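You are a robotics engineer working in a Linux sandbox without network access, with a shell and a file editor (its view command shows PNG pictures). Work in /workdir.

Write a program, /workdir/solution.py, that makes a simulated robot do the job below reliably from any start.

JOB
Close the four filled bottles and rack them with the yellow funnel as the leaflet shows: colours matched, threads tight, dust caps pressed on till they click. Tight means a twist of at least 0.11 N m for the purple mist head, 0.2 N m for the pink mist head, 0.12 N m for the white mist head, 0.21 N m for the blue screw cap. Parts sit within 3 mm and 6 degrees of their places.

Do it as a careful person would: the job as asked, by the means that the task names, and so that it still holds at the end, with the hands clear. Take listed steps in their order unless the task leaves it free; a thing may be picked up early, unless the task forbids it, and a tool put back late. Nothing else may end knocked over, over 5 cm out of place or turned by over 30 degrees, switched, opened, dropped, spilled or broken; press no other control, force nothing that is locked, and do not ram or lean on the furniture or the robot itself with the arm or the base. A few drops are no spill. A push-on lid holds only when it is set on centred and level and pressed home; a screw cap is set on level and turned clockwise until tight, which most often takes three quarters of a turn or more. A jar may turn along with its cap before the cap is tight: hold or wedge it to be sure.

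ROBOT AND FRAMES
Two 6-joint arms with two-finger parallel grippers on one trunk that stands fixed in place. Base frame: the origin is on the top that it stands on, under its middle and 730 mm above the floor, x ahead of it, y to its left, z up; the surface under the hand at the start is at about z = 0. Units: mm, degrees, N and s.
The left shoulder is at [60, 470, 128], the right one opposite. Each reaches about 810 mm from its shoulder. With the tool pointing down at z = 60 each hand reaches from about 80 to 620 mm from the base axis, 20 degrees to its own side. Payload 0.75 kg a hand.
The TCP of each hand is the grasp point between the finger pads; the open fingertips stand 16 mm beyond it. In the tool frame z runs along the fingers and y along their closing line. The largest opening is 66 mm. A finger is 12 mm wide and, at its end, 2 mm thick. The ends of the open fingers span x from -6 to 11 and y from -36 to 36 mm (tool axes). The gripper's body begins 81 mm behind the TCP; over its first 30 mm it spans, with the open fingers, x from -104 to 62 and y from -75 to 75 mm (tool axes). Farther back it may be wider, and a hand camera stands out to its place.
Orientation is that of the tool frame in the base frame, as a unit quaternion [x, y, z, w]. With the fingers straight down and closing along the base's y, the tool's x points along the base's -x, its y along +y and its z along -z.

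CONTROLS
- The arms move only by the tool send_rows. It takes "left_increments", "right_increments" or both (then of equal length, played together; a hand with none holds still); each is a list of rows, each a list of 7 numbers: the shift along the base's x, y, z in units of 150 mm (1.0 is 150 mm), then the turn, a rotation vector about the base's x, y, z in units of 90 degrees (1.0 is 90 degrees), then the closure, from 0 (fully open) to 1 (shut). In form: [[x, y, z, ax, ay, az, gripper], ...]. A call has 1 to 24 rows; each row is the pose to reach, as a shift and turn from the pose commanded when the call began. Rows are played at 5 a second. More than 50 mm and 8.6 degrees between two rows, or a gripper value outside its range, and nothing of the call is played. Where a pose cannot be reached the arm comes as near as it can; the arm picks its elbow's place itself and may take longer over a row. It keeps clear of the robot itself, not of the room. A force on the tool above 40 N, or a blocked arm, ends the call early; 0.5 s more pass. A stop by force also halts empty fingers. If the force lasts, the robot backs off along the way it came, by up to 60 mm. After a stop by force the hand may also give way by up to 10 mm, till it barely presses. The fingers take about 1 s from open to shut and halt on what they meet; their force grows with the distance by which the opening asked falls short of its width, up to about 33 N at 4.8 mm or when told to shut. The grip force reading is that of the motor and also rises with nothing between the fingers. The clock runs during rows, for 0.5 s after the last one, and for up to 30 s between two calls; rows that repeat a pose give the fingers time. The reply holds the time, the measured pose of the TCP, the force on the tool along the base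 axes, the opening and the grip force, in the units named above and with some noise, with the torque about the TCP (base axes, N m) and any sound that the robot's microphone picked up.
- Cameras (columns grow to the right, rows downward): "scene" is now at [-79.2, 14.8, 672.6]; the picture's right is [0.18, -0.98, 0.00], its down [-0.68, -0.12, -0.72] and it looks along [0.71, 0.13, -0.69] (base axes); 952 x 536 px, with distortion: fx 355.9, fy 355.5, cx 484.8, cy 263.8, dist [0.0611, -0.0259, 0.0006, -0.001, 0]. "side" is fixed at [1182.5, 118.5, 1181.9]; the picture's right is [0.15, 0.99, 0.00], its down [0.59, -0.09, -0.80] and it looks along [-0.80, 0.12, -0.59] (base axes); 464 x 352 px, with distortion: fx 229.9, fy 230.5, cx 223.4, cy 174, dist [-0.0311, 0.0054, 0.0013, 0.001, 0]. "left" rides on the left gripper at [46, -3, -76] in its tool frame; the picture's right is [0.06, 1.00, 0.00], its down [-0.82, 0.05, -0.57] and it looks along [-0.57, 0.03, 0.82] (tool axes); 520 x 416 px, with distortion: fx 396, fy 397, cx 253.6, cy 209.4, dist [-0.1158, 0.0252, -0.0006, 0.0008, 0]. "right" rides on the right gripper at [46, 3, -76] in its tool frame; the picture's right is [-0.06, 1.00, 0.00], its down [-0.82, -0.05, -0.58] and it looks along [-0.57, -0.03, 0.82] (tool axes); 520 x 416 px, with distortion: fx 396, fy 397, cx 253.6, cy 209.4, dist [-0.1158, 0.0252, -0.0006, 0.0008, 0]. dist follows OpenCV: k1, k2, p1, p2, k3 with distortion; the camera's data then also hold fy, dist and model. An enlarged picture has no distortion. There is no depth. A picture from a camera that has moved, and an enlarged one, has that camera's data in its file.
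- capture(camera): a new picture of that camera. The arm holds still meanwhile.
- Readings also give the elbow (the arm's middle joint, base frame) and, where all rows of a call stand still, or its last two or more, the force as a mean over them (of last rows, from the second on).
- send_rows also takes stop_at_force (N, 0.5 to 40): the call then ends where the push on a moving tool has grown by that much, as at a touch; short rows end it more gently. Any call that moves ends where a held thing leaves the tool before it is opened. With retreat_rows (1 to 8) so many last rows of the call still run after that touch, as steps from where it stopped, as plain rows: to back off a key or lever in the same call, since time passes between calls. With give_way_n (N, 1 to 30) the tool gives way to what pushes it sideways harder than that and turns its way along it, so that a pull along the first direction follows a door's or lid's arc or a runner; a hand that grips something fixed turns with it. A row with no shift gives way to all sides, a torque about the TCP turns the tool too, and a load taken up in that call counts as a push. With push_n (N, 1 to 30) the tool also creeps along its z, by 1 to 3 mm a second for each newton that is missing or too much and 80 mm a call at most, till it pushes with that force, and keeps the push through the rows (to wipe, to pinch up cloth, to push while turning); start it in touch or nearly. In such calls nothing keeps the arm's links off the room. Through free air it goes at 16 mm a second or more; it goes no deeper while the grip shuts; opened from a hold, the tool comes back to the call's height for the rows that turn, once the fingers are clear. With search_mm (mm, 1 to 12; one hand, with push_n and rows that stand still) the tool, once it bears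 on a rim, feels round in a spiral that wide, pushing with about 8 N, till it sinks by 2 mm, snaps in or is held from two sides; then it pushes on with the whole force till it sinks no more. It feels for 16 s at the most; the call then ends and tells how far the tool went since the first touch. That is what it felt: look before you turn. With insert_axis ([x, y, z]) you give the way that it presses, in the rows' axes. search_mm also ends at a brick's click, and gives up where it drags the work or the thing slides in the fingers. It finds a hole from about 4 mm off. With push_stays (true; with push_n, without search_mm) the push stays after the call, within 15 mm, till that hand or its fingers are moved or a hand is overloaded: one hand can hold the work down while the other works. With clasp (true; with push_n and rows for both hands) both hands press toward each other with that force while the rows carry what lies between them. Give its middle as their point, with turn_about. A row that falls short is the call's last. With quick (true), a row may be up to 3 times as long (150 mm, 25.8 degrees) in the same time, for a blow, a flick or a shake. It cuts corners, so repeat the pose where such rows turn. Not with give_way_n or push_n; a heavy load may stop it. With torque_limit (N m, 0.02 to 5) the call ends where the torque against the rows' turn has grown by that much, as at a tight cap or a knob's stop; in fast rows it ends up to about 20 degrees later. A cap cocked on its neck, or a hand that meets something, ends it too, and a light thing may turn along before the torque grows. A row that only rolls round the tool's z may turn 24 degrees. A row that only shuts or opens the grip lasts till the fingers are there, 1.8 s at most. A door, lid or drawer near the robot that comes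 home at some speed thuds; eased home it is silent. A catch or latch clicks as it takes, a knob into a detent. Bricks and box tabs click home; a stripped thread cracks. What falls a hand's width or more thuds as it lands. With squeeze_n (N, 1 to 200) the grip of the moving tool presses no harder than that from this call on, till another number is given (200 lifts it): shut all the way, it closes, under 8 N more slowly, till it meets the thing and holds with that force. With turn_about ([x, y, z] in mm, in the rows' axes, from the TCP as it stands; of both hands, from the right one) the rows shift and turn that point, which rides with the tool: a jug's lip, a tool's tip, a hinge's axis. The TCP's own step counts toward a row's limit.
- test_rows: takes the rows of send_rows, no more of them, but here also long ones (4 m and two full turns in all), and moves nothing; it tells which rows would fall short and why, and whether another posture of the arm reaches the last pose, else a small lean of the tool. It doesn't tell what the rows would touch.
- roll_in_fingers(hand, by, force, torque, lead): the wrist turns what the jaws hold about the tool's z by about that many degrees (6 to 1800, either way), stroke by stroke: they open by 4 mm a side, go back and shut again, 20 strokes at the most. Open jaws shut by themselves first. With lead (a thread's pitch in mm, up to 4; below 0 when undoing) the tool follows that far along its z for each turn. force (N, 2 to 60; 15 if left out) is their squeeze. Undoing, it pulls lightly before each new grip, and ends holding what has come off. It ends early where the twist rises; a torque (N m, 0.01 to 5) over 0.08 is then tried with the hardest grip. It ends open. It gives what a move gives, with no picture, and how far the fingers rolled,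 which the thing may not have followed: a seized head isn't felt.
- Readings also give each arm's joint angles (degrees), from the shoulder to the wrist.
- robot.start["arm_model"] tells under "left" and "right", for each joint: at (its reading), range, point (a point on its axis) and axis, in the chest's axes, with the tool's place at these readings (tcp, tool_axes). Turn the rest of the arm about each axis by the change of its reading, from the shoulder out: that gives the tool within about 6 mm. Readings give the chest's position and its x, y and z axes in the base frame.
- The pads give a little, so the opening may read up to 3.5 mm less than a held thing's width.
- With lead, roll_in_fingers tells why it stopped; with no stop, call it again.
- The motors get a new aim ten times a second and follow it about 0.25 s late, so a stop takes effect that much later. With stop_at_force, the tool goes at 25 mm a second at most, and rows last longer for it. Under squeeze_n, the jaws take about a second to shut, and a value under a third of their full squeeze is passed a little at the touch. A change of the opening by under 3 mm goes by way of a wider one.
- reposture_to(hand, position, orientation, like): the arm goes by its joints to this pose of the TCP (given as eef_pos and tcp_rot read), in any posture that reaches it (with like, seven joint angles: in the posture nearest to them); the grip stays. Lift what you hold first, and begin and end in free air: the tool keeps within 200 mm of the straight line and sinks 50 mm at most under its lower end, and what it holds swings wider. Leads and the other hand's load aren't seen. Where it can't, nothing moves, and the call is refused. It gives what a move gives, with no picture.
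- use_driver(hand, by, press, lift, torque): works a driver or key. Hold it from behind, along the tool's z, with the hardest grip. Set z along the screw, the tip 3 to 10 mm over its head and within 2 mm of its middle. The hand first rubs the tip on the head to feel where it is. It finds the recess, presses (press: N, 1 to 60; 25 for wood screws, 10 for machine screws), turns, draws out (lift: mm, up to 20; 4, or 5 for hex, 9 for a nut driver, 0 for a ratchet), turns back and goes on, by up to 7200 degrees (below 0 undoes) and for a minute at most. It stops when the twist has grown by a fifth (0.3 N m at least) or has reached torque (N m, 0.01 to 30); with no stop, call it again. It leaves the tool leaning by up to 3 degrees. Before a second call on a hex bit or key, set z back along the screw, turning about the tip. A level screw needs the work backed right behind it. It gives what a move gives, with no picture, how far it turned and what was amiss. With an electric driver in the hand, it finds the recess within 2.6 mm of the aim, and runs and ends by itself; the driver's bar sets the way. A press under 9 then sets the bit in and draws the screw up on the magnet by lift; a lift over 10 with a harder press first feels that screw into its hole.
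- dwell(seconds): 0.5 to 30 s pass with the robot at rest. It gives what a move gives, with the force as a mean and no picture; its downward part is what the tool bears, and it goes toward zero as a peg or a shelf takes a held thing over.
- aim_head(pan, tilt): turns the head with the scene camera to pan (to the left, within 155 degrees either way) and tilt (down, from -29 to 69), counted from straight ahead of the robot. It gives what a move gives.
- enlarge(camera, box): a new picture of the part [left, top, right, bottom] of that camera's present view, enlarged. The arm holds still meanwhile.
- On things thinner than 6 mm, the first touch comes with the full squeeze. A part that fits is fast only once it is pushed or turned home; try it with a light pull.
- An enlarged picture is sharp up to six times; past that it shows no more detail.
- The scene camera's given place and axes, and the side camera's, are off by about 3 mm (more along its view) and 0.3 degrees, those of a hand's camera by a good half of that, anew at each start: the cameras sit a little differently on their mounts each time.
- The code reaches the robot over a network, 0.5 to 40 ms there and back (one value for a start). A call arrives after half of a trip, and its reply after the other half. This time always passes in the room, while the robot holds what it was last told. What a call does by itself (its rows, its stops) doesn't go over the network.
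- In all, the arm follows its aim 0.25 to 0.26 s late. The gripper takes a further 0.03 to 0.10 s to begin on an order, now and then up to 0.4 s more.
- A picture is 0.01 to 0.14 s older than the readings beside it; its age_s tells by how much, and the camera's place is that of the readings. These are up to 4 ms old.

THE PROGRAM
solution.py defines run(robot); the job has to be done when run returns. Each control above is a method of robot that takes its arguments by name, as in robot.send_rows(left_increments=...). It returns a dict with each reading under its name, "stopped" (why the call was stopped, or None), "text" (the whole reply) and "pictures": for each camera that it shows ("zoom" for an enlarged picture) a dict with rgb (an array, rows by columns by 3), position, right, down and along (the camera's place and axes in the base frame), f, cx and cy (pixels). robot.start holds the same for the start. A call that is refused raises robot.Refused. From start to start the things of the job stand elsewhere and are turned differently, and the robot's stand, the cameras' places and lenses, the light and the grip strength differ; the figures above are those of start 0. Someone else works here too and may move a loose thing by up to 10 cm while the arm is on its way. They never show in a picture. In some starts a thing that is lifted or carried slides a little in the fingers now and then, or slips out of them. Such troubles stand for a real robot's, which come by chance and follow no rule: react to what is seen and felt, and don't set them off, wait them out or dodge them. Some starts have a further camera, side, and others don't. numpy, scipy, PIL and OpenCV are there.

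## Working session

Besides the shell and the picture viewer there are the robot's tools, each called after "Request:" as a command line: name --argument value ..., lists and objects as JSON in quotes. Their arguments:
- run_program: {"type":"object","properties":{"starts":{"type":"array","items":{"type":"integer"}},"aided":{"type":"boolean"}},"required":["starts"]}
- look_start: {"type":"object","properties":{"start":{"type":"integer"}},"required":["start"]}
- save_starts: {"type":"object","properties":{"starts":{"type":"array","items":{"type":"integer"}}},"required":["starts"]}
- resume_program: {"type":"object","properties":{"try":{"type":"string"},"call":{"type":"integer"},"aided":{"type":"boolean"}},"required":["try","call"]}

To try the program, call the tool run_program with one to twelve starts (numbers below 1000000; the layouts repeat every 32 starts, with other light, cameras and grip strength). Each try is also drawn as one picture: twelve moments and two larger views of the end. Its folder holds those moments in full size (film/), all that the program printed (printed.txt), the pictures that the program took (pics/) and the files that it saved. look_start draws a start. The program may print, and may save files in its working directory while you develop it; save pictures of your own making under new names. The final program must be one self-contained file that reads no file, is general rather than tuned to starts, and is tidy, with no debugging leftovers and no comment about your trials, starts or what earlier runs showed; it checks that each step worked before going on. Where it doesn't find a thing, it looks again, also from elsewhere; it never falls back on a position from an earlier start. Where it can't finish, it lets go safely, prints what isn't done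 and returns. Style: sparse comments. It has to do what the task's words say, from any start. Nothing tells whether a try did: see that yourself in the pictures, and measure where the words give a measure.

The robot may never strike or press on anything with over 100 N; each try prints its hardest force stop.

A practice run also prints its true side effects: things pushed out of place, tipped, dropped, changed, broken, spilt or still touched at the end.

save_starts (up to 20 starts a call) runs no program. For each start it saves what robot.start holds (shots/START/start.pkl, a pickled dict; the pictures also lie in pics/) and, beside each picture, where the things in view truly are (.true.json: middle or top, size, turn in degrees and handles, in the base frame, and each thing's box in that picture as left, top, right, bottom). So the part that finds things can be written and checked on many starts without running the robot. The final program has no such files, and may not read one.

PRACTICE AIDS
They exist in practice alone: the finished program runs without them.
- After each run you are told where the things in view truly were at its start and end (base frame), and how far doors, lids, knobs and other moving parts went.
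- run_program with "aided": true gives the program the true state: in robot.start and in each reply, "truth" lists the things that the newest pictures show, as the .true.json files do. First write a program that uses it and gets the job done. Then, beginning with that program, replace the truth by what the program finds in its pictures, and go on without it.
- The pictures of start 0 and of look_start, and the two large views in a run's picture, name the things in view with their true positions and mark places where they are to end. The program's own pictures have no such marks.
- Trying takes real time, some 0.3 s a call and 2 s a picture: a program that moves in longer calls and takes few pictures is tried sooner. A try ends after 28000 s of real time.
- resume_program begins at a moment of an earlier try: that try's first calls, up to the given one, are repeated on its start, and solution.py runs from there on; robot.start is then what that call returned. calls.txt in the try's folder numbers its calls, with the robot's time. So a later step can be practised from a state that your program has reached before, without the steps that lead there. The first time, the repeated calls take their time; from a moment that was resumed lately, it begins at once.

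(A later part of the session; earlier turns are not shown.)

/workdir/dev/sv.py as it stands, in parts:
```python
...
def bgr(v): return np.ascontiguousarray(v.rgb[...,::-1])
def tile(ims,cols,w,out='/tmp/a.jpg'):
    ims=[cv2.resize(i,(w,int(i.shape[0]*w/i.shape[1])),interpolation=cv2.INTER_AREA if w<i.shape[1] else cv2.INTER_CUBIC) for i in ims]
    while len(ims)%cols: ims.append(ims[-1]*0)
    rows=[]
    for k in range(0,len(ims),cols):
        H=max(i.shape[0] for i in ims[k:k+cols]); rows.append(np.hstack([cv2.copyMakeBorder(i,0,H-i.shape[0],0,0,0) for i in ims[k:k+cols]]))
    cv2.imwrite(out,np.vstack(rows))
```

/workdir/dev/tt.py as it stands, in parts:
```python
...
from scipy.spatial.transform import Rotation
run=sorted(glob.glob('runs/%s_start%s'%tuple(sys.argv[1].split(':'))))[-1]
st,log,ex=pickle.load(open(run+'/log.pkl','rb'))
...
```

Request:
run_program --starts '[260,261,267,270,277,280,281,284,285,286]'

```text
start 260: the program ran to its end; ended at 707 s after 473 calls; force stops 0; side effects: none; picture: runs/031_start260/film.png
truly, at the start (base frame, mm): yellow funnel middle [476.0, -172.0, 30.0], turned -98.0 degrees; purple-banded bottle middle [479.0, -98.0, 46.0], turned -175.0 degrees; pink-banded bottle middle [260.0, -29.0, 46.0], turned -16.0 degrees; white-banded bottle middle [169.0, 163.0, 47.0], turned 74.0 degrees; refill bottle middle [437.0, 54.0, 78.0], turned -56.0 degrees; purple mist head middle [405.0, -195.0, 74.0], turned -90.0 degrees; purple dust cap middle [298.0, -322.0, 19.0], turned -17.0 degrees; pink mist head middle [405.0, -250.0, 74.0], turned -90.0 degrees; pink dust cap middle [436.0, -8.0, 19.0], turned 163.0 degrees; white mist head middle [405.0, -140.0, 74.0], turned -90.0 degrees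; white dust cap middle [333.0, -356.0, 19.0], turned -91.0 degrees; blue screw cap middle [383.0, -44.0, 16.0], turned 80.0 degrees; bottle rack middle [210.0, -140.0, 16.0], turned -90.0 degrees; purple spray button middle [339.0, -473.0, 107.0], slid to -0.0 (shut 0.0, open 5.0); white spray button middle [212.0, -455.0, 109.0], slid to -0.0 (shut 0.0, open 5.0); sprayer board middle [365.0, -140.0, 47.0], turned -90.0 degrees
truly, at the end (base frame, mm): yellow funnel middle [214.0, -280.0, 40.0], turned -168.0 degrees; purple-banded bottle middle [215.0, -91.0, 54.0], turned 177.0 degrees; pink-banded bottle middle [214.0, -153.0, 54.0], turned -122.0 degrees; white-banded bottle middle [214.0, -218.0, 55.0], turned 110.0 degrees; refill bottle middle [214.0, -16.0, 78.0], turned -100.0 degrees; purple mist head middle [215.0, -91.0, 69.0], turned 118.0 degrees; purple dust cap middle [215.0, -91.0, 114.0], turned 28.0 degrees; pink mist head middle [214.0, -153.0, 69.0], turned 123.0 degrees; pink dust cap middle [214.0, -153.0, 114.0], turned 174.0 degrees; white mist head middle [214.0, -218.0, 71.0], turned 104.0 degrees; white dust cap middle [214.0, -218.0, 116.0], turned -52.0 degrees; blue screw cap middle [214.0, -16.0, 143.0], turned 3.0 degrees; pink spray button middle [282.0, -482.0, 107.0], slid to -0.0 (shut 0.0, open 5.0); purple spray button middle [339.0, -473.0, 107.0], slid to -0.0 (shut 0.0, open 5.0); white spray button middle [212.0, -455.0, 109.0], slid to -0.0 (shut 0.0, open 5.0); flip lid of the solution bottle middle [444.0, -489.0, 163.0], turned to -0.0 degrees (shut 0.0, open 150.0)
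truly, parts that move: purple spray button slides from 0 (shut) to 5 (open) mm: -0 at the start, -0 to -0 on the way, -0 at the end; white spray button slides from 0 (shut) to 5 (open) mm: -0 at the start, -0 to -0 on the way, -0 at the end; green spray button slides from 0 (shut) to 5 (open) mm: -0 at the start, -0 to -0 on the way, -0 at the end; blue spray button slides from 0 (shut) to 5 (open) mm: -0 at the start, -0 to -0 on the way, -0 at the end; pink spray button slides from 0 (shut) to 5 (open) mm: -0 at the start, -0 to -0 on the way, -0 at the end; flip lid of the solution bottle turns from 0 (shut) to 150 (open) degrees: -0 at the start, -0 to -0 on the way, -0 at the end; dip tube of the green head turns from -32 (shut) to 32 (open) degrees: -0.1 at the start, -0.1 to -0.1 on the way, -0.1 at the end; dip tube of the white head turns from -32 (shut) to 32 (open) degrees: -0.1 at the start, -0.1 to -0.1 on the way, -0.1 at the end
All four bottles are closed and racked with the funnel.

start 261: the program ran to its end; ended at 880 s after 586 calls; force stops 0; side effects: none; picture: runs/031_start261/film.png
truly, at the start (base frame, mm): yellow funnel middle [479.0, -184.0, 30.0], turned 12.0 degrees; purple-banded bottle middle [476.0, 68.0, 46.0], turned 157.0 degrees; pink-banded bottle middle [500.0, -81.0, 46.0], turned -158.0 degrees; white-banded bottle middle [306.0, 66.0, 55.0], turned -143.0 degrees; refill bottle middle [334.0, -170.0, 78.0], turned -103.0 degrees; purple mist head middle [405.0, -195.0, 74.0], turned -90.0 degrees; purple dust cap middle [367.0, -267.0, 19.0], turned 0.0 degrees; pink mist head middle [405.0, -250.0, 74.0], turned -90.0 degrees; pink dust cap middle [451.0, -263.0, 10.0], turned 55.0 degrees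; white mist head middle [405.0, -140.0, 74.0], turned -90.0 degrees; white dust cap middle [333.0, -319.0, 19.0], turned -6.0 degrees; blue screw cap middle [436.0, -359.0, 13.0], turned -175.0 degrees; flip lid of the solution bottle middle [444.0, -489.0, 163.0], turned to -0.0 degrees (shut 0.0, open 150.0); teal cap middle [444.0, -489.0, 153.0], turned 160.0 degrees; purple spray button middle [339.0, -473.0, 107.0], slid to -0.0 (shut 0.0, open 5.0); purple spray head middle [339.0, -473.0, 75.0], turned -30.0 degrees
truly, at the end (base frame, mm): yellow funnel middle [214.0, -281.0, 40.0], turned -71.0 degrees; purple-banded bottle middle [215.0, -90.0, 54.0], turned 116.0 degrees; pink-banded bottle middle [214.0, -152.0, 54.0], turned -165.0 degrees; white-banded bottle middle [214.0, -218.0, 55.0], turned -109.0 degrees; refill bottle middle [214.0, -15.0, 78.0], turned -72.0 degrees; purple mist head middle [215.0, -90.0, 69.0], turned 119.0 degrees; purple dust cap middle [215.0, -90.0, 114.0], turned 29.0 degrees; pink mist head middle [214.0, -152.0, 69.0], turned 126.0 degrees; pink dust cap middle [214.0, -152.0, 114.0], turned 64.0 degrees; white mist head middle [214.0, -218.0, 71.0], turned 94.0 degrees; white dust cap middle [214.0, -218.0, 116.0], turned 29.0 degrees; blue screw cap middle [214.0, -15.0, 143.0], turned -171.0 degrees; pink spray button middle [282.0, -482.0, 107.0], slid to -0.0 (shut 0.0, open 5.0); purple spray button middle [339.0, -473.0, 107.0], slid to -0.0 (shut 0.0, open 5.0); flip lid of the solution bottle middle [444.0, -489.0, 163.0], turned to -0.0 degrees (shut 0.0, open 150.0); white spray button middle [212.0, -455.0, 109.0], slid to -0.0 (shut 0.0, open 5.0)
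truly, parts that move: flip lid of the solution bottle turns from 0 (shut) to 150 (open) degrees: -0 at the start, -0 to -0 on the way, -0 at the end; purple spray button slides from 0 (shut) to 5 (open) mm: -0 at the start, -0 to -0 on the way, -0 at the end; pink spray button slides from 0 (shut) to 5 (open) mm: -0 at the start, -0 to -0 on the way, -0 at the end; white spray button slides from 0 (shut) to 5 (open) mm: -0 at the start, -0 to -0 on the way, -0 at the end; green spray button slides from 0 (shut) to 5 (open) mm: -0 at the start, -0 to -0 on the way, -0 at the end; dip tube of the purple head turns from -32 (shut) to 32 (open) degrees: -0.1 at the start, -0.1 to -0.1 on the way, -0.1 at the end; blue spray button slides from 0 (shut) to 5 (open) mm: -0 at the start, -0 to -0 on the way, -0 at the end; dip tube of the white head turns from -32 (shut) to 32 (open) degrees: -0.1 at the start, -0.1 to -0.1 on the way, -0.1 at the end
All four bottles are closed and racked with the funnel.

start 267: the program ran to its end; ended at 706 s after 471 calls; force stops 0; side effects: none; picture: runs/031_start267/film.png
truly, at the start (base frame, mm): yellow funnel middle [405.0, -315.0, 98.0], turned -90.0 degrees; purple-banded bottle middle [329.0, 35.0, 54.0], turned -20.0 degrees; pink-banded bottle middle [261.0, -53.0, 44.0], turned -59.0 degrees; white-banded bottle middle [220.0, 120.0, 47.0], turned 4.0 degrees; refill bottle middle [495.0, -177.0, 70.0], turned 65.0 degrees; purple mist head middle [405.0, -195.0, 74.0], turned -90.0 degrees; purple dust cap middle [409.0, 74.0, 19.0], turned -135.0 degrees; pink mist head middle [405.0, -250.0, 74.0], turned -90.0 degrees; pink dust cap middle [330.0, -175.0, 19.0], turned -151.0 degrees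; white mist head middle [405.0, -140.0, 74.0], turned -90.0 degrees; white dust cap middle [430.0, 18.0, 19.0], turned 125.0 degrees; blue screw cap middle [487.0, -33.0, 8.0], turned 29.0 degrees; bottle rack middle [210.0, -140.0, 16.0], turned -90.0 degrees; sprayer board middle [365.0, -140.0, 47.0], turned -90.0 degrees; folded duster middle [449.0, 185.0, 11.0]; white spray button middle [212.0, -455.0, 109.0], slid to -0.0 (shut 0.0, open 5.0)
truly, at the end (base frame, mm): yellow funnel middle [215.0, -281.0, 40.0], turned -80.0 degrees; purple-banded bottle middle [214.0, -90.0, 54.0], turned -38.0 degrees; pink-banded bottle middle [215.0, -152.0, 54.0], turned 14.0 degrees; white-banded bottle middle [214.0, -218.0, 55.0], turned -91.0 degrees; refill bottle middle [214.0, -16.0, 78.0], turned 118.0 degrees; purple mist head middle [214.0, -90.0, 69.0], turned 125.0 degrees; purple dust cap middle [214.0, -90.0, 114.0], turned -74.0 degrees; pink mist head middle [215.0, -152.0, 69.0], turned 104.0 degrees; pink dust cap middle [215.0, -152.0, 114.0], turned -130.0 degrees; white mist head middle [214.0, -218.0, 71.0], turned 72.0 degrees; white dust cap middle [214.0, -218.0, 116.0], turned 165.0 degrees; blue screw cap middle [214.0, -16.0, 143.0], turned -36.0 degrees; pink spray button middle [282.0, -482.0, 107.0], slid to -0.0 (shut 0.0, open 5.0); flip lid of the solution bottle middle [444.0, -489.0, 163.0], turned to -0.0 degrees (shut 0.0, open 150.0); purple spray button middle [339.0, -473.0, 107.0], slid to -0.0 (shut 0.0, open 5.0); white spray button middle [212.0, -455.0, 109.0], slid to -0.0 (shut 0.0, open 5.0)
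truly, parts that move: white spray button slides from 0 (shut) to 5 (open) mm: -0 at the start, -0 to -0 on the way, -0 at the end; blue spray button slides from 0 (shut) to 5 (open) mm: -0 at the start, -0 to -0 on the way, -0 at the end; pink spray button slides from 0 (shut) to 5 (open) mm: -0 at the start, -0 to -0 on the way, -0 at the end; purple spray button slides from 0 (shut) to 5 (open) mm: -0 at the start, -0 to -0 on the way, -0 at the end; flip lid of the solution bottle turns from 0 (shut) to 150 (open) degrees: -0 at the start, -0 to -0 on the way, -0 at the end; green spray button slides from 0 (shut) to 5 (open) mm: -0 at the start, -0 to -0 on the way, -0 at the end; dip tube of the white head turns from -32 (shut) to 32 (open) degrees: -0.1 at the start, -0.1 to -0.1 on the way, -0.1 at the end
All four bottles are closed and racked with the funnel.

start 270: the program ran to its end; ended at 965 s after 632 calls; force stops 0; side effects: none; picture: runs/031_start270/film.png
truly, at the start (base frame, mm): yellow funnel middle [418.0, -353.0, 30.0], turned -76.0 degrees; purple-banded bottle middle [488.0, 37.0, 46.0], turned -59.0 degrees; pink-banded bottle middle [416.0, 20.0, 54.0], turned -8.0 degrees; white-banded bottle middle [382.0, -38.0, 55.0], turned 41.0 degrees; refill bottle middle [330.0, -169.0, 78.0], turned -38.0 degrees; purple mist head middle [405.0, -145.0, 74.0], turned -90.0 degrees; purple dust cap middle [362.0, -237.0, 19.0], turned 116.0 degrees; pink mist head middle [405.0, -200.0, 74.0], turned -90.0 degrees; white mist head middle [405.0, -90.0, 74.0], turned -90.0 degrees; white dust cap middle [280.0, 150.0, 10.0], turned 38.0 degrees; blue screw cap middle [271.0, -27.0, 13.0], turned -97.0 degrees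; purple spray button middle [339.0, -423.0, 107.0], slid to -0.0 (shut 0.0, open 5.0); white spray button middle [212.0, -405.0, 109.0], slid to -0.0 (shut 0.0, open 5.0); pink spray button middle [282.0, -432.0, 107.0], slid to -0.0 (shut 0.0, open 5.0); purple spray head middle [339.0, -423.0, 75.0], turned -30.0 degrees; white spray head middle [212.0, -405.0, 77.0], turned 70.0 degrees
truly, at the end (base frame, mm): yellow funnel middle [216.0, -232.0, 40.0], turned -67.0 degrees; purple-banded bottle middle [216.0, -43.0, 54.0], turned -93.0 degrees; pink-banded bottle middle [216.0, -105.0, 54.0], turned -25.0 degrees; white-banded bottle middle [216.0, -171.0, 55.0], turned 19.0 degrees; refill bottle middle [215.0, 33.0, 78.0], turned 131.0 degrees; purple mist head middle [216.0, -43.0, 69.0], turned 128.0 degrees; purple dust cap middle [216.0, -43.0, 114.0], turned 144.0 degrees; pink mist head middle [216.0, -105.0, 69.0], turned 125.0 degrees; pink dust cap middle [216.0, -105.0, 114.0], turned 126.0 degrees; white mist head middle [216.0, -171.0, 71.0], turned 97.0 degrees; white dust cap middle [216.0, -171.0, 116.0], turned -41.0 degrees; blue screw cap middle [215.0, 33.0, 143.0], turned 87.0 degrees; pink spray button middle [282.0, -432.0, 107.0], slid to -0.0 (shut 0.0, open 5.0); green spray button middle [330.0, 420.0, 109.0], slid to -0.0 (shut 0.0, open 5.0); flip lid of the solution bottle middle [444.0, -439.0, 163.0], turned to -0.0 degrees (shut 0.0, open 150.0); purple spray button middle [339.0, -423.0, 107.0], slid to -0.0 (shut 0.0, open 5.0)
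truly, parts that move: purple spray button slides from 0 (shut) to 5 (open) mm: -0 at the start, -0 to -0 on the way, -0 at the end; white spray button slides from 0 (shut) to 5 (open) mm: -0 at the start, -0 to -0 on the way, -0 at the end; pink spray button slides from 0 (shut) to 5 (open) mm: -0 at the start, -0 to -0 on the way, -0 at the end; flip lid of the solution bottle turns from 0 (shut) to 150 (open) degrees: -0 at the start, -0 to -0 on the way, -0 at the end; green spray button slides from 0 (shut) to 5 (open) mm: -0 at the start, -0 to -0 on the way, -0 at the end; blue spray button slides from 0 (shut) to 5 (open) mm: -0 at the start, -0 to -0 on the way, -0 at the end; dip tube of the green head turns from -32 (shut) to 32 (open) degrees: -0.1 at the start, -0.1 to -0.1 on the way, -0.1 at the end; dip tube of the white head turns from -32 (shut) to 32 (open) degrees: -0.1 at the start, -0.1 to -0.1 on the way, -0.1 at the end
the white dust cap is not where it should be
All four bottles are closed and racked with the funnel.

start 277: the program ran to its end; ended at 691 s after 469 calls; force stops 0; side effects: none; picture: runs/031_start277/film.png
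truly, at the start (base frame, mm): yellow funnel middle [463.0, -301.0, 30.0], turned 69.0 degrees; purple-banded bottle middle [234.0, 187.0, 46.0], turned 13.0 degrees; pink-banded bottle middle [401.0, 65.0, 54.0], turned -73.0 degrees; white-banded bottle middle [319.0, 13.0, 55.0], turned 161.0 degrees; refill bottle middle [401.0, -6.0, 78.0], turned -114.0 degrees; purple mist head middle [405.0, -195.0, 74.0], turned -90.0 degrees; purple dust cap middle [356.0, -168.0, 19.0], turned -147.0 degrees; pink mist head middle [405.0, -250.0, 74.0], turned -90.0 degrees; pink dust cap middle [296.0, -161.0, 19.0], turned 65.0 degrees; white mist head middle [405.0, -140.0, 74.0], turned -90.0 degrees; white dust cap middle [383.0, -383.0, 11.0], turned 54.0 degrees; blue screw cap middle [194.0, -350.0, 8.0], turned 28.0 degrees; green spray button middle [330.0, 370.0, 109.0], slid to -0.0 (shut 0.0, open 5.0); green spray head middle [330.0, 370.0, 77.0], turned -120.0 degrees; lab beaker middle [480.0, 520.0, 48.0], turned -160.0 degrees; green-topped spray bottle middle [330.0, 370.0, 47.0], turned -120.0 degrees
truly, at the end (base frame, mm): yellow funnel middle [213.0, -280.0, 40.0], turned 151.0 degrees; purple-banded bottle middle [214.0, -90.0, 54.0], turned -48.0 degrees; pink-banded bottle middle [214.0, -151.0, 54.0], turned -96.0 degrees; white-banded bottle middle [214.0, -217.0, 55.0], turned 86.0 degrees; refill bottle middle [215.0, -15.0, 78.0], turned 179.0 degrees; purple mist head middle [214.0, -90.0, 69.0], turned 113.0 degrees; purple dust cap middle [214.0, -90.0, 114.0], turned -128.0 degrees; pink mist head middle [214.0, -151.0, 69.0], turned 115.0 degrees; pink dust cap middle [214.0, -151.0, 114.0], turned 74.0 degrees; white mist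 head middle [214.0, -217.0, 71.0], turned 106.0 degrees; white dust cap middle [214.0, -217.0, 116.0], turned 95.0 degrees; blue screw cap middle [215.0, -15.0, 143.0], turned -60.0 degrees; pink spray button middle [282.0, -482.0, 107.0], slid to -0.0 (shut 0.0, open 5.0); purple spray button middle [339.0, -473.0, 107.0], slid to -0.0 (shut 0.0, open 5.0); flip lid of the solution bottle middle [444.0, -489.0, 163.0], turned to -0.0 degrees (shut 0.0, open 150.0); white spray button middle [212.0, -455.0, 109.0], slid to -0.0 (shut 0.0, open 5.0)
truly, parts that move: green spray button slides from 0 (shut) to 5 (open) mm: -0 at the start, -0 to -0 on the way, -0 at the end; blue spray button slides from 0 (shut) to 5 (open) mm: -0 at the start, -0 to -0 on the way, -0 at the end; pink spray button slides from 0 (shut) to 5 (open) mm: -0 at the start, -0 to -0 on the way, -0 at the end; purple spray button slides from 0 (shut) to 5 (open) mm: -0 at the start, -0 to -0 on the way, -0 at the end; flip lid of the solution bottle turns from 0 (shut) to 150 (open) degrees: -0 at the start, -0 to -0 on the way, -0 at the end; white spray button slides from 0 (shut) to 5 (open) mm: -0 at the start, -0 to -0 on the way, -0 at the end; dip tube of the green head turns from -32 (shut) to 32 (open) degrees: -0.1 at the start, -0.1 to -0.1 on the way, -0.1 at the end; dip tube of the white head turns from -32 (shut) to 32 (open) degrees: -0.1 at the start, -0.1 to -0.1 on the way, -0.1 at the end
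All four bottles are closed and racked with the funnel.

start 280: the program ran to its end; ended at 922 s after 584 calls; force stops 0; side effects: none; picture: runs/031_start280/film.png
truly, at the start (base frame, mm): yellow funnel middle [461.0, -355.0, 30.0], turned -4.0 degrees; purple-banded bottle middle [497.0, 3.0, 46.0], turned -13.0 degrees; pink-banded bottle middle [505.0, -136.0, 46.0], turned -121.0 degrees; white-banded bottle middle [184.0, 72.0, 47.0], turned 49.0 degrees; refill bottle middle [368.0, 48.0, 78.0], turned -23.0 degrees; purple mist head middle [405.0, -195.0, 74.0], turned -90.0 degrees; pink mist head middle [405.0, -250.0, 74.0], turned -90.0 degrees; pink dust cap middle [278.0, -148.0, 11.0], turned 3.0 degrees; white mist head middle [405.0, -140.0, 74.0], turned -90.0 degrees; white dust cap middle [337.0, -98.0, 19.0], turned -123.0 degrees; blue screw cap middle [352.0, -40.0, 16.0], turned 109.0 degrees; bottle rack middle [210.0, -140.0, 16.0], turned -90.0 degrees; sprayer board middle [365.0, -140.0, 47.0], turned -90.0 degrees; white spray button middle [212.0, -455.0, 109.0], slid to -0.0 (shut 0.0, open 5.0); pink spray button middle [282.0, -482.0, 107.0], slid to -0.0 (shut 0.0, open 5.0); purple spray button middle [339.0, -473.0, 107.0], slid to -0.0 (shut 0.0, open 5.0)
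truly, at the end (base frame, mm): yellow funnel middle [215.0, -280.0, 40.0], turned 86.0 degrees; purple-banded bottle middle [214.0, -90.0, 54.0], turned -40.0 degrees; pink-banded bottle middle [214.0, -153.0, 54.0], turned -95.0 degrees; white-banded bottle middle [215.0, -218.0, 55.0], turned 66.0 degrees; refill bottle middle [214.0, -15.0, 78.0], turned -44.0 degrees; purple mist head middle [214.0, -90.0, 69.0], turned 125.0 degrees; purple dust cap middle [214.0, -90.0, 114.0], turned 164.0 degrees; pink mist head middle [214.0, -153.0, 69.0], turned 124.0 degrees; pink dust cap middle [214.0, -153.0, 114.0], turned -10.0 degrees; white mist head middle [215.0, -218.0, 71.0], turned 99.0 degrees; white dust cap middle [215.0, -218.0, 116.0], turned -112.0 degrees; blue screw cap middle [214.0, -15.0, 143.0], turned 42.0 degrees; pink spray button middle [282.0, -482.0, 107.0], slid to -0.0 (shut 0.0, open 5.0); purple spray button middle [339.0, -473.0, 107.0], slid to -0.0 (shut 0.0, open 5.0); flip lid of the solution bottle middle [444.0, -489.0, 163.0], turned to -0.0 degrees (shut 0.0, open 150.0); white spray button middle [212.0, -455.0, 109.0], slid to -0.0 (shut 0.0, open 5.0)
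truly, parts that move: white spray button slides from 0 (shut) to 5 (open) mm: -0 at the start, -0 to -0 on the way, -0 at the end; pink spray button slides from 0 (shut) to 5 (open) mm: -0 at the start, -0 to -0 on the way, -0 at the end; purple spray button slides from 0 (shut) to 5 (open) mm: -0 at the start, -0 to -0 on the way, -0 at the end; blue spray button slides from 0 (shut) to 5 (open) mm: -0 at the start, -0 to -0 on the way, -0 at the end; flip lid of the solution bottle turns from 0 (shut) to 150 (open) degrees: -0 at the start, -0 to -0 on the way, -0 at the end; green spray button slides from 0 (shut) to 5 (open) mm: -0 at the start, -0 to -0 on the way, -0 at the end; dip tube of the white head turns from -32 (shut) to 32 (open) degrees: -0.1 at the start, -0.1 to -0.1 on the way, -0.1 at the end; dip tube of the purple head turns from -32 (shut) to 32 (open) degrees: -0.1 at the start, -0.1 to -0.1 on the way, -0.1 at the end
the purple dust cap slid in the fingers
the purple dust cap is not where it should be
All four bottles are closed and racked with the funnel.

start 281: the program ran to its end; ended at 759 s after 508 calls; force stops 0; side effects: none; picture: runs/031_start281/film.png
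truly, at the start (base frame, mm): yellow funnel middle [341.0, -389.0, 30.0], turned -9.0 degrees; purple-banded bottle middle [483.0, -155.0, 46.0], turned 68.0 degrees; pink-banded bottle middle [332.0, 14.0, 54.0], turned 120.0 degrees; white-banded bottle middle [164.0, 155.0, 47.0], turned -88.0 degrees; refill bottle middle [507.0, 56.0, 70.0], turned -111.0 degrees; purple mist head middle [405.0, -195.0, 74.0], turned -90.0 degrees; purple dust cap middle [308.0, -161.0, 19.0], turned -35.0 degrees; pink mist head middle [405.0, -250.0, 74.0], turned -90.0 degrees; pink dust cap middle [500.0, -284.0, 11.0], turned -30.0 degrees; white mist head middle [405.0, -140.0, 74.0], turned -90.0 degrees; white dust cap middle [281.0, -380.0, 10.0], turned 142.0 degrees; blue screw cap middle [493.0, -356.0, 8.0], turned 59.0 degrees; flip lid of the solution bottle middle [444.0, -489.0, 163.0], turned to -0.0 degrees (shut 0.0, open 150.0); teal cap middle [444.0, -489.0, 153.0], turned 160.0 degrees; purple spray button middle [339.0, -473.0, 107.0], slid to -0.0 (shut 0.0, open 5.0); purple spray head middle [339.0, -473.0, 75.0], turned -30.0 degrees
truly, at the end (base frame, mm): yellow funnel middle [214.0, -281.0, 40.0], turned 21.0 degrees; purple-banded bottle middle [215.0, -90.0, 54.0], turned 87.0 degrees; pink-banded bottle middle [214.0, -152.0, 54.0], turned 142.0 degrees; white-banded bottle middle [214.0, -219.0, 55.0], turned -33.0 degrees; refill bottle middle [215.0, -16.0, 78.0], turned -175.0 degrees; purple mist head middle [215.0, -90.0, 69.0], turned 114.0 degrees; purple dust cap middle [215.0, -90.0, 114.0], turned -15.0 degrees; pink mist head middle [214.0, -152.0, 69.0], turned 114.0 degrees; pink dust cap middle [214.0, -152.0, 114.0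], turned 10.0 degrees; white mist head middle [214.0, -219.0, 71.0], turned 107.0 degrees; white dust cap middle [214.0, -219.0, 116.0], turned -179.0 degrees; blue screw cap middle [215.0, -16.0, 143.0], turned 38.0 degrees; pink spray button middle [282.0, -482.0, 107.0], slid to -0.0 (shut 0.0, open 5.0); purple spray button middle [339.0, -473.0, 107.0], slid to -0.0 (shut 0.0, open 5.0); flip lid of the solution bottle middle [444.0, -489.0, 163.0], turned to -0.0 degrees (shut 0.0, open 150.0); white spray button middle [212.0, -455.0, 109.0], slid to -0.0 (shut 0.0, open 5.0)
truly, parts that move: flip lid of the solution bottle turns from 0 (shut) to 150 (open) degrees: -0 at the start, -0 to -0 on the way, -0 at the end; purple spray button slides from 0 (shut) to 5 (open) mm: -0 at the start, -0 to -0 on the way, -0 at the end; pink spray button slides from 0 (shut) to 5 (open) mm: -0 at the start, -0 to -0 on the way, -0 at the end; white spray button slides from 0 (shut) to 5 (open) mm: -0 at the start, -0 to -0 on the way, -0 at the end; green spray button slides from 0 (shut) to 5 (open) mm: -0 at the start, -0 to -0 on the way, -0 at the end; dip tube of the white head turns from -32 (shut) to 32 (open) degrees: -0.1 at the start, -0.1 to -0.1 on the way, -0.1 at the end; dip tube of the pink head turns from -32 (shut) to 32 (open) degrees: -0.1 at the start, -0.1 to -0.1 on the way, -0.1 at the end; dip tube of the purple head turns from -32 (shut) to 32 (open) degrees: -0.1 at the start, -0.1 to -0.1 on the way, -0.1 at the end
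the white dust cap cannot be set down as it is held
All four bottles are closed and racked with the funnel.

start 284: the program ran to its end; ended at 697 s after 479 calls; force stops 0; side effects: none; picture: runs/031_start284/film.png
truly, at the start (base frame, mm): yellow funnel middle [320.0, -368.0, 30.0], turned -60.0 degrees; purple-banded bottle middle [482.0, -236.0, 46.0], turned 143.0 degrees; pink-banded bottle middle [496.0, 27.0, 46.0], turned 21.0 degrees; white-banded bottle middle [298.0, 134.0, 47.0], turned 149.0 degrees; refill bottle middle [416.0, 32.0, 78.0], turned 119.0 degrees; purple mist head middle [405.0, -195.0, 74.0], turned -90.0 degrees; purple dust cap middle [293.0, -156.0, 19.0], turned -115.0 degrees; pink mist head middle [405.0, -250.0, 74.0], turned -90.0 degrees; pink dust cap middle [424.0, -389.0, 11.0], turned -10.0 degrees; white mist head middle [405.0, -140.0, 74.0], turned -90.0 degrees; white dust cap middle [484.0, -175.0, 11.0], turned -121.0 degrees; blue screw cap middle [483.0, -47.0, 8.0], turned 133.0 degrees; purple spray button middle [339.0, -473.0, 107.0], slid to -0.0 (shut 0.0, open 5.0); white spray button middle [212.0, -455.0, 109.0], slid to -0.0 (shut 0.0, open 5.0); pink spray button middle [282.0, -482.0, 107.0], slid to -0.0 (shut 0.0, open 5.0); purple spray head middle [339.0, -473.0, 75.0], turned -30.0 degrees
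truly, at the end (base frame, mm): yellow funnel middle [214.0, -280.0, 40.0], turned -29.0 degrees; purple-banded bottle middle [215.0, -90.0, 54.0], turned 168.0 degrees; pink-banded bottle middle [215.0, -152.0, 54.0], turned 54.0 degrees; white-banded bottle middle [214.0, -218.0, 55.0], turned -162.0 degrees; refill bottle middle [214.0, -16.0, 78.0], turned 86.0 degrees; purple mist head middle [215.0, -90.0, 69.0], turned 114.0 degrees; purple dust cap middle [215.0, -90.0, 114.0], turned -105.0 degrees; pink mist head middle [215.0, -152.0, 69.0], turned 114.0 degrees; pink dust cap middle [215.0, -152.0, 114.0], turned 50.0 degrees; white mist head middle [214.0, -218.0, 71.0], turned 96.0 degrees; white dust cap middle [214.0, -218.0, 116.0], turned -89.0 degrees; blue screw cap middle [214.0, -16.0, 143.0], turned 67.0 degrees; pink spray button middle [282.0, -482.0, 107.0], slid to -0.0 (shut 0.0, open 5.0); purple spray button middle [339.0, -473.0, 107.0], slid to -0.0 (shut 0.0, open 5.0); flip lid of the solution bottle middle [444.0, -489.0, 163.0], turned to -0.0 degrees (shut 0.0, open 150.0); white spray button middle [212.0, -455.0, 109.0], slid to -0.0 (shut 0.0, open 5.0)
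truly, parts that move: purple spray button slides from 0 (shut) to 5 (open) mm: -0 at the start, -0 to -0 on the way, -0 at the end; white spray button slides from 0 (shut) to 5 (open) mm: -0 at the start, -0 to -0 on the way, -0 at the end; pink spray button slides from 0 (shut) to 5 (open) mm: -0 at the start, -0 to -0 on the way, -0 at the end; flip lid of the solution bottle turns from 0 (shut) to 150 (open) degrees: -0 at the start, -0 to -0 on the way, -0 at the end; green spray button slides from 0 (shut) to 5 (open) mm: -0 at the start, -0 to -0 on the way, -0 at the end; blue spray button slides from 0 (shut) to 5 (open) mm: -0 at the start, -0 to -0 on the way, -0 at the end; dip tube of the green head turns from -32 (shut) to 32 (open) degrees: -0.1 at the start, -0.1 to -0.1 on the way, -0.1 at the end; dip tube of the white head turns from -32 (shut) to 32 (open) degrees: -0.1 at the start, -0.1 to -0.1 on the way, -0.1 at the end
All four bottles are closed and racked with the funnel.

start 285: the program ran to its end; ended at 773 s after 511 calls; force stops 0; side effects: none; picture: runs/031_start285/film.png
truly, at the start (base frame, mm): yellow funnel middle [320.0, -387.0, 38.0], turned -160.0 degrees; purple-banded bottle middle [251.0, 139.0, 46.0], turned 173.0 degrees; pink-banded bottle middle [183.0, 57.0, 46.0], turned -150.0 degrees; white-banded bottle middle [313.0, -215.0, 55.0], turned -174.0 degrees; refill bottle middle [492.0, -290.0, 70.0], turned 92.0 degrees; purple mist head middle [405.0, -245.0, 74.0], turned -90.0 degrees; purple dust cap middle [337.0, -53.0, 19.0], turned 63.0 degrees; pink mist head middle [405.0, -300.0, 74.0], turned -90.0 degrees; pink dust cap middle [494.0, -372.0, 11.0], turned 134.0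 degrees; white mist head middle [405.0, -190.0, 74.0], turned -90.0 degrees; blue screw cap middle [392.0, -135.0, 16.0], turned 75.0 degrees; purple spray button middle [339.0, -523.0, 107.0], slid to -0.0 (shut 0.0, open 5.0); flip lid of the solution bottle middle [444.0, -538.0, 163.0], turned to -0.0 degrees (shut 0.0, open 150.0); pink spray button middle [282.0, -531.0, 107.0], slid to -0.0 (shut 0.0, open 5.0); teal cap middle [444.0, -539.0, 153.0], turned 160.0 degrees; white spray button middle [213.0, -505.0, 109.0], slid to -0.0 (shut 0.0, open 5.0)
truly, at the end (base frame, mm): yellow funnel middle [215.0, -330.0, 40.0], turned -109.0 degrees; purple-banded bottle middle [214.0, -140.0, 54.0], turned -126.0 degrees; pink-banded bottle middle [215.0, -202.0, 54.0], turned -179.0 degrees; white-banded bottle middle [215.0, -268.0, 55.0], turned 165.0 degrees; refill bottle middle [213.0, -66.0, 78.0], turned 139.0 degrees; purple mist head middle [214.0, -140.0, 69.0], turned 108.0 degrees; purple dust cap middle [214.0, -140.0, 114.0], turned 72.0 degrees; pink mist head middle [215.0, -202.0, 69.0], turned 114.0 degrees; pink dust cap middle [215.0, -202.0, 114.0], turned -176.0 degrees; white mist head middle [215.0, -268.0, 71.0], turned 104.0 degrees; white dust cap middle [215.0, -268.0, 116.0], turned -7.0 degrees; blue screw cap middle [213.0, -66.0, 143.0], turned 18.0 degrees; pink spray button middle [282.0, -531.0, 107.0], slid to -0.0 (shut 0.0, open 5.0); white spray button middle [213.0, -505.0, 109.0], slid to -0.0 (shut 0.0, open 5.0); purple spray button middle [339.0, -523.0, 107.0], slid to -0.0 (shut 0.0, open 5.0); flip lid of the solution bottle middle [444.0, -538.0, 163.0], turned to -0.0 degrees (shut 0.0, open 150.0)
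truly, parts that move: purple spray button slides from 0 (shut) to 5 (open) mm: -0 at the start, -0 to -0 on the way, -0 at the end; flip lid of the solution bottle turns from 0 (shut) to 150 (open) degrees: -0 at the start, -0 to -0 on the way, -0 at the end; pink spray button slides from 0 (shut) to 5 (open) mm: -0 at the start, -0 to -0 on the way, -0 at the end; white spray button slides from 0 (shut) to 5 (open) mm: -0 at the start, -0 to -0 on the way, -0 at the end; green spray button slides from 0 (shut) to 5 (open) mm: -0 at the start, -0 to -0 on the way, -0 at the end; blue spray button slides from 0 (shut) to 5 (open) mm: -0 at the start, -0 to -0 on the way, -0 at the end; dip tube of the blue head turns from -32 (shut) to 32 (open) degrees: -0.1 at the start, -0.1 to -0.1 on the way, -0.1 at the end; dip tube of the white head turns from -32 (shut) to 32 (open) degrees: -0.1 at the start, -0.1 to -0.1 on the way, -0.1 at the end
All four bottles are closed and racked with the funnel.

start 286: the program ran to its end; ended at 803 s after 415 calls; force stops 0; side effects: none; picture: runs/031_start286/film.png
truly, at the start (base frame, mm): yellow funnel middle [498.0, -261.0, 30.0], turned -78.0 degrees; purple-banded bottle middle [494.0, -174.0, 46.0], turned 178.0 degrees; pink-banded bottle middle [180.0, 122.0, 46.0], turned 109.0 degrees; white-banded bottle middle [499.0, 40.0, 47.0], turned 135.0 degrees; refill bottle middle [367.0, 7.0, 78.0], turned 140.0 degrees; purple mist head middle [405.0, -195.0, 74.0], turned -90.0 degrees; purple dust cap middle [278.0, -334.0, 10.0], turned -89.0 degrees; pink mist head middle [405.0, -250.0, 74.0], turned -90.0 degrees; pink dust cap middle [350.0, -214.0, 19.0], turned -40.0 degrees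; white mist head middle [405.0, -140.0, 74.0], turned -90.0 degrees; blue screw cap middle [235.0, 114.0, 8.0], turned -75.0 degrees; purple spray button middle [339.0, -473.0, 107.0], slid to -0.0 (shut 0.0, open 5.0); pink spray button middle [282.0, -481.0, 107.0], slid to -0.0 (shut 0.0, open 5.0); flip lid of the solution bottle middle [444.0, -488.0, 163.0], turned to -0.0 degrees (shut 0.0, open 150.0); green spray button middle [330.0, 370.0, 109.0], slid to -0.0 (shut 0.0, open 5.0); purple spray head middle [339.0, -473.0, 75.0], turned -30.0 degrees
truly, at the end (base frame, mm): yellow funnel middle [214.0, -279.0, 40.0], turned -26.0 degrees; purple-banded bottle middle [215.0, -89.0, 54.0], turned -157.0 degrees; pink-banded bottle middle [215.0, -152.0, 54.0], turned 130.0 degrees; white-banded bottle middle [229.0, -233.0, 64.0], turned -151.0 degrees; refill bottle middle [214.0, -15.0, 78.0], turned 120.0 degrees; purple mist head middle [215.0, -89.0, 69.0], turned 123.0 degrees; purple dust cap middle [320.0, -321.0, 19.0], turned 130.0 degrees; pink mist head middle [215.0, -152.0, 69.0], turned 121.0 degrees; pink dust cap middle [350.0, -214.0, 19.0], turned -40.0 degrees; white mist head middle [236.0, -240.0, 78.0], turned -11.0 degrees; white dust cap middle [346.0, -135.0, 19.0], turned -10.0 degrees; blue screw cap middle [235.0, 114.0, 8.0], turned -75.0 degrees; pink spray button middle [282.0, -481.0, 107.0], slid to -0.0 (shut 0.0, open 5.0); white spray button middle [213.0, -455.0, 109.0], slid to -0.0 (shut 0.0, open 5.0); purple spray button middle [339.0, -473.0, 107.0], slid to -0.0 (shut 0.0, open 5.0); flip lid of the solution bottle middle [444.0, -488.0, 163.0], turned to -0.0 degrees (shut 0.0, open 150.0)
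truly, parts that move: purple spray button slides from 0 (shut) to 5 (open) mm: -0 at the start, -0 to -0 on the way, -0 at the end; pink spray button slides from 0 (shut) to 5 (open) mm: -0 at the start, -0 to -0 on the way, -0 at the end; flip lid of the solution bottle turns from 0 (shut) to 150 (open) degrees: -0 at the start, -0 to -0 on the way, -0 at the end; green spray button slides from 0 (shut) to 5 (open) mm: -0 at the start, -0 to -0 on the way, -0 at the end; white spray button slides from 0 (shut) to 5 (open) mm: -0 at the start, -0 to -0 on the way, -0 at the end; blue spray button slides from 0 (shut) to 5 (open) mm: -0 at the start, -0 to -0 on the way, -0 at the end; dip tube of the white head turns from -32 (shut) to 32 (open) degrees: -0.1 at the start, -0.1 to -0.1 on the way, -0.1 at the end; dip tube of the pink head turns from -32 (shut) to 32 (open) degrees: -0.1 at the start, -0.1 to -0.1 on the way, -0.1 at the end
the right hand cannot move straight there
the fingers did not close on the white mist head
Stopped: the white mist head was not found
Not done: blue screw cap, white mist head, purple dust cap, pink dust cap, white dust cap
```

View /workdir/runs/031_start286/film.png

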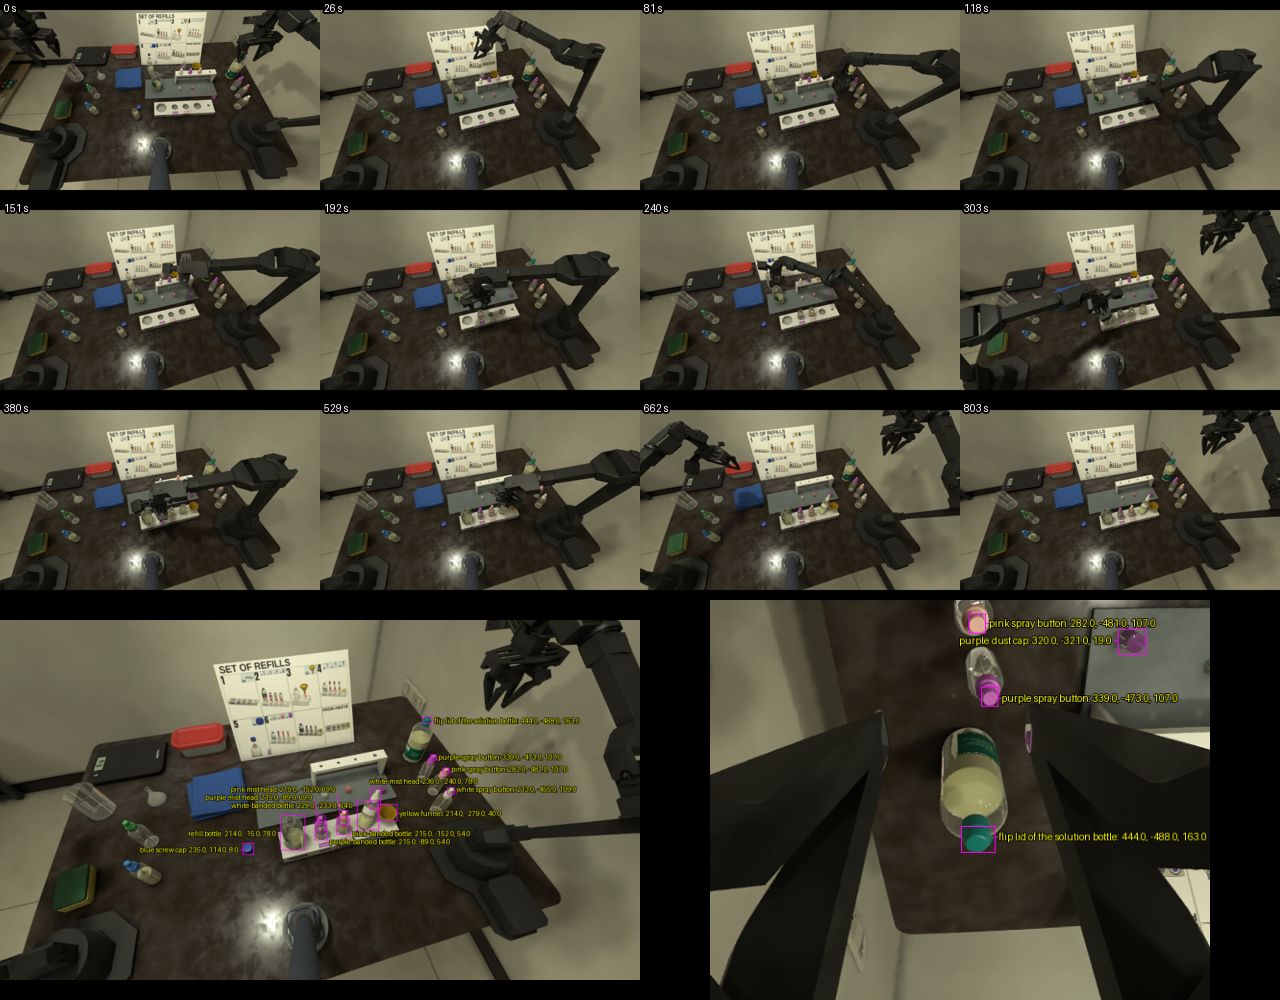

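```bash
cd /workdir && ls runs/031_start286 runs/031_start286/film; ls runs/031_start286/pics | wc -l; ls runs/031_start286/pics | tail -70 | tr '\n' ' '; wc -l runs/031_start286/calls.txt; sed -n 290,420p runs/031_start286/calls.txt | cut -c1-140
```

```text
runs/031_start286:
calls.txt
film
film.png
pics
printed.txt
solution.py

runs/031_start286/film:
00_0s.png
01_26s.png
02_81s.png
03_118s.png
04_151s.png
05_192s.png
06_240s.png
07_303s.png
08_380s.png
09_529s.png
10_662s.png
11_803s.png
250
355_zoom.json 355_zoom.png 356_right.json 356_right.png 360_zoom.json 360_zoom.png 361_right.json 361_right.png 368_right.json 368_right.png 370_zoom.json 370_zoom.png 371_right.json 371_right.png 374_right.json 374_right.png 382_right.json 382_right.png 390_right.json 390_right.png 391_right.json 391_right.png 396_right.json 396_right.png 399_right.json 399_right.png 409_right.json 409_right.png 412_zoom.json 412_zoom.png 413_zoom.json 413_zoom.png 416_right.json 416_right.png 418_right.json 418_right.png 420_right.json 420_right.png 422_right.json 422_right.png 425_right.json 425_right.png 427_right.json 427_right.png 431_left.json 431_left.png 434_left.json 434_left.png 436_left.json 436_left.png 438_zoom.json 438_zoom.png 439_zoom.json 439_zoom.png 441_right.json 441_right.png 445_right.json 445_right.png 447_right.json 447_right.png 449_right.json 449_right.png 452_right.json 452_right.png 455_left.json 455_left.png 457_left.json 457_left.png 460_left.json 460_left.png 415 runs/031_start286/calls.txt
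290 456.2 s send_rows
291 457.3 s send_rows
292 457.3 s capture
293 459.9 s send_rows
294 461.7 s send_rows
295 461.7 s capture
296 465.7 s send_rows
297 466.8 s send_rows
298 468.1 s send_rows
299 469.2 s send_rows
300 470.3 s send_rows
301 471.4 s send_rows
302 474.9 s send_rows
303 476.3 s send_rows
304 477.2 s send_rows
305 477.2 s capture
306 481.6 s send_rows
307 482.7 s send_rows
308 484.0 s send_rows
309 485.1 s send_rows
310 486.3 s send_rows
311 488.2 s send_rows
312 489.3 s send_rows
313 492.1 s send_rows
314 493.4 s send_rows
315 494.3 s send_rows
316 494.3 s capture
317 496.7 s send_rows
318 496.7 s enlarge
319 497.0 s capture
320 502.1 s send_rows
321 503.9 s send_rows
322 503.9 s enlarge
323 504.3 s capture
324 506.2 s send_rows
325 507.3 s send_rows
326 508.5 s send_rows
327 510.4 s send_rows
328 511.9 s send_rows
329 515.3 s send_rows
330 515.3 s capture
331 517.9 s send_rows
332 518.0 s enlarge
333 518.4 s capture
334 520.5 s send_rows
335 522.9 s send_rows
336 522.9 s capture
337 525.7 s send_rows
338 526.8 s send_rows
339 528.8 s send_rows
340 530.5 s send_rows
341 532.2 s send_rows
342 533.1 s send_rows
343 533.1 s capture
344 537.2 s send_rows
345 538.3 s send_rows
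346 540.1 s send_rows
347 541.2 s send_rows
348 544.8 s send_rows
349 546.1 s send_rows
350 547.0 s send_rows
351 547.0 s capture
352 547.6 s capture
353 550.2 s send_rows
354 555.4 s send_rows
355 560.3 s send_rows
356 560.3 s capture
357 562.6 s send_rows
358 563.3 s send_rows
359 563.3 s capture
360 564.7 s send_rows
361 565.8 s send_rows
362 566.9 s send_rows
363 568.0 s send_rows
364 569.2 s send_rows
365 571.1 s send_rows
366 572.2 s send_rows
367 573.9 s send_rows
368 575.9 s send_rows
369 575.9 s capture
370 580.8 s send_rows
371 584.3 s send_rows
372 584.3 s enlarge
373 584.4 s enlarge
374 590.9 s send_rows
375 590.9 s capture
376 597.2 s send_rows
377 597.2 s capture
378 608.1 s send_rows
379 608.1 s capture
380 617.0 s send_rows
381 617.0 s capture
382 626.6 s send_rows
383 626.6 s capture
384 635.6 s send_rows
385 635.6 s capture
386 644.8 s send_rows
387 647.9 s send_rows
388 651.3 s send_rows
389 651.3 s capture
390 661.9 s send_rows
391 661.9 s capture
392 670.3 s send_rows
393 670.3 s capture
394 681.0 s send_rows
395 681.0 s enlarge
396 681.2 s enlarge
397 694.5 s send_rows
398 694.5 s capture
399 706.8 s send_rows
400 709.9 s send_rows
401 709.9 s capture
402 721.7 s send_rows
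403 721.7 s capture
404 733.9 s send_rows
405 733.9 s capture
406 744.6 s send_rows
407 744.6 s capture
408 758.4 s send_rows
409 761.4 s send_rows
410 761.4 s capture
411 775.0 s send_rows
412 775.0 s capture
413 789.1 s send_rows
414 789.1 s capture
415 803.3 s send_rows
```

```bash
cd /workdir && cat > dev/pp.py <<'E'
import sys,cv2,glob,numpy as np,os
run=sorted(glob.glob('runs/%s_start%s'%tuple(sys.argv[1].split(':'))))[-1]
a,b=int(sys.argv[2]),int(sys.argv[3]); cols=int(sys.argv[4]) if len(sys.argv)>4 else 4
fs=[f for f in sorted(glob.glob(run+'/pics/*.png')) if a<=int(os.path.basename(f)[:3])<=b and (len(sys.argv)>5 or 'zoom' not in f)]
w=1500//cols; ims=[]
for f in fs:
    im=cv2.imread(f); im=cv2.resize(im,(w,int(w*im.shape[0]/im.shape[1])),interpolation=cv2.INTER_AREA); c=np.zeros((int(w*.8),w,3),'u1'); c[:len(im)]=im[:len(c)]
    cv2.putText(c,os.path.basename(f)[:-4],(3,14),0,.5,(0,255,255),1); ims.append(c)
ims+=[ims[0]*0]*(-len(ims)%cols)
cv2.imwrite('/tmp/a.jpg',np.vstack([np.hstack(ims[i:i+cols]) for i in range(0,len(ims),cols)]))
E
./py dev/pp.py 031:286 371 416 3; cat runs/031_start286/pics/391_right.json | head -40 | tr -d ' \n'
```

```text
{"position":[220.3,-164.0,192.8],"right":[0.9536,-0.3012,-0.0086],"down":[-0.2541,-0.8193,0.5139],"along":[-0.1619,-0.4878,-0.8578],"f":396.0,"cx":253.6,"cy":209.4,"fy":397.0,"dist":[-0.1158,0.0252,-0.0006,0.0008,0],"model":"radial","age_s":0.017}
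```

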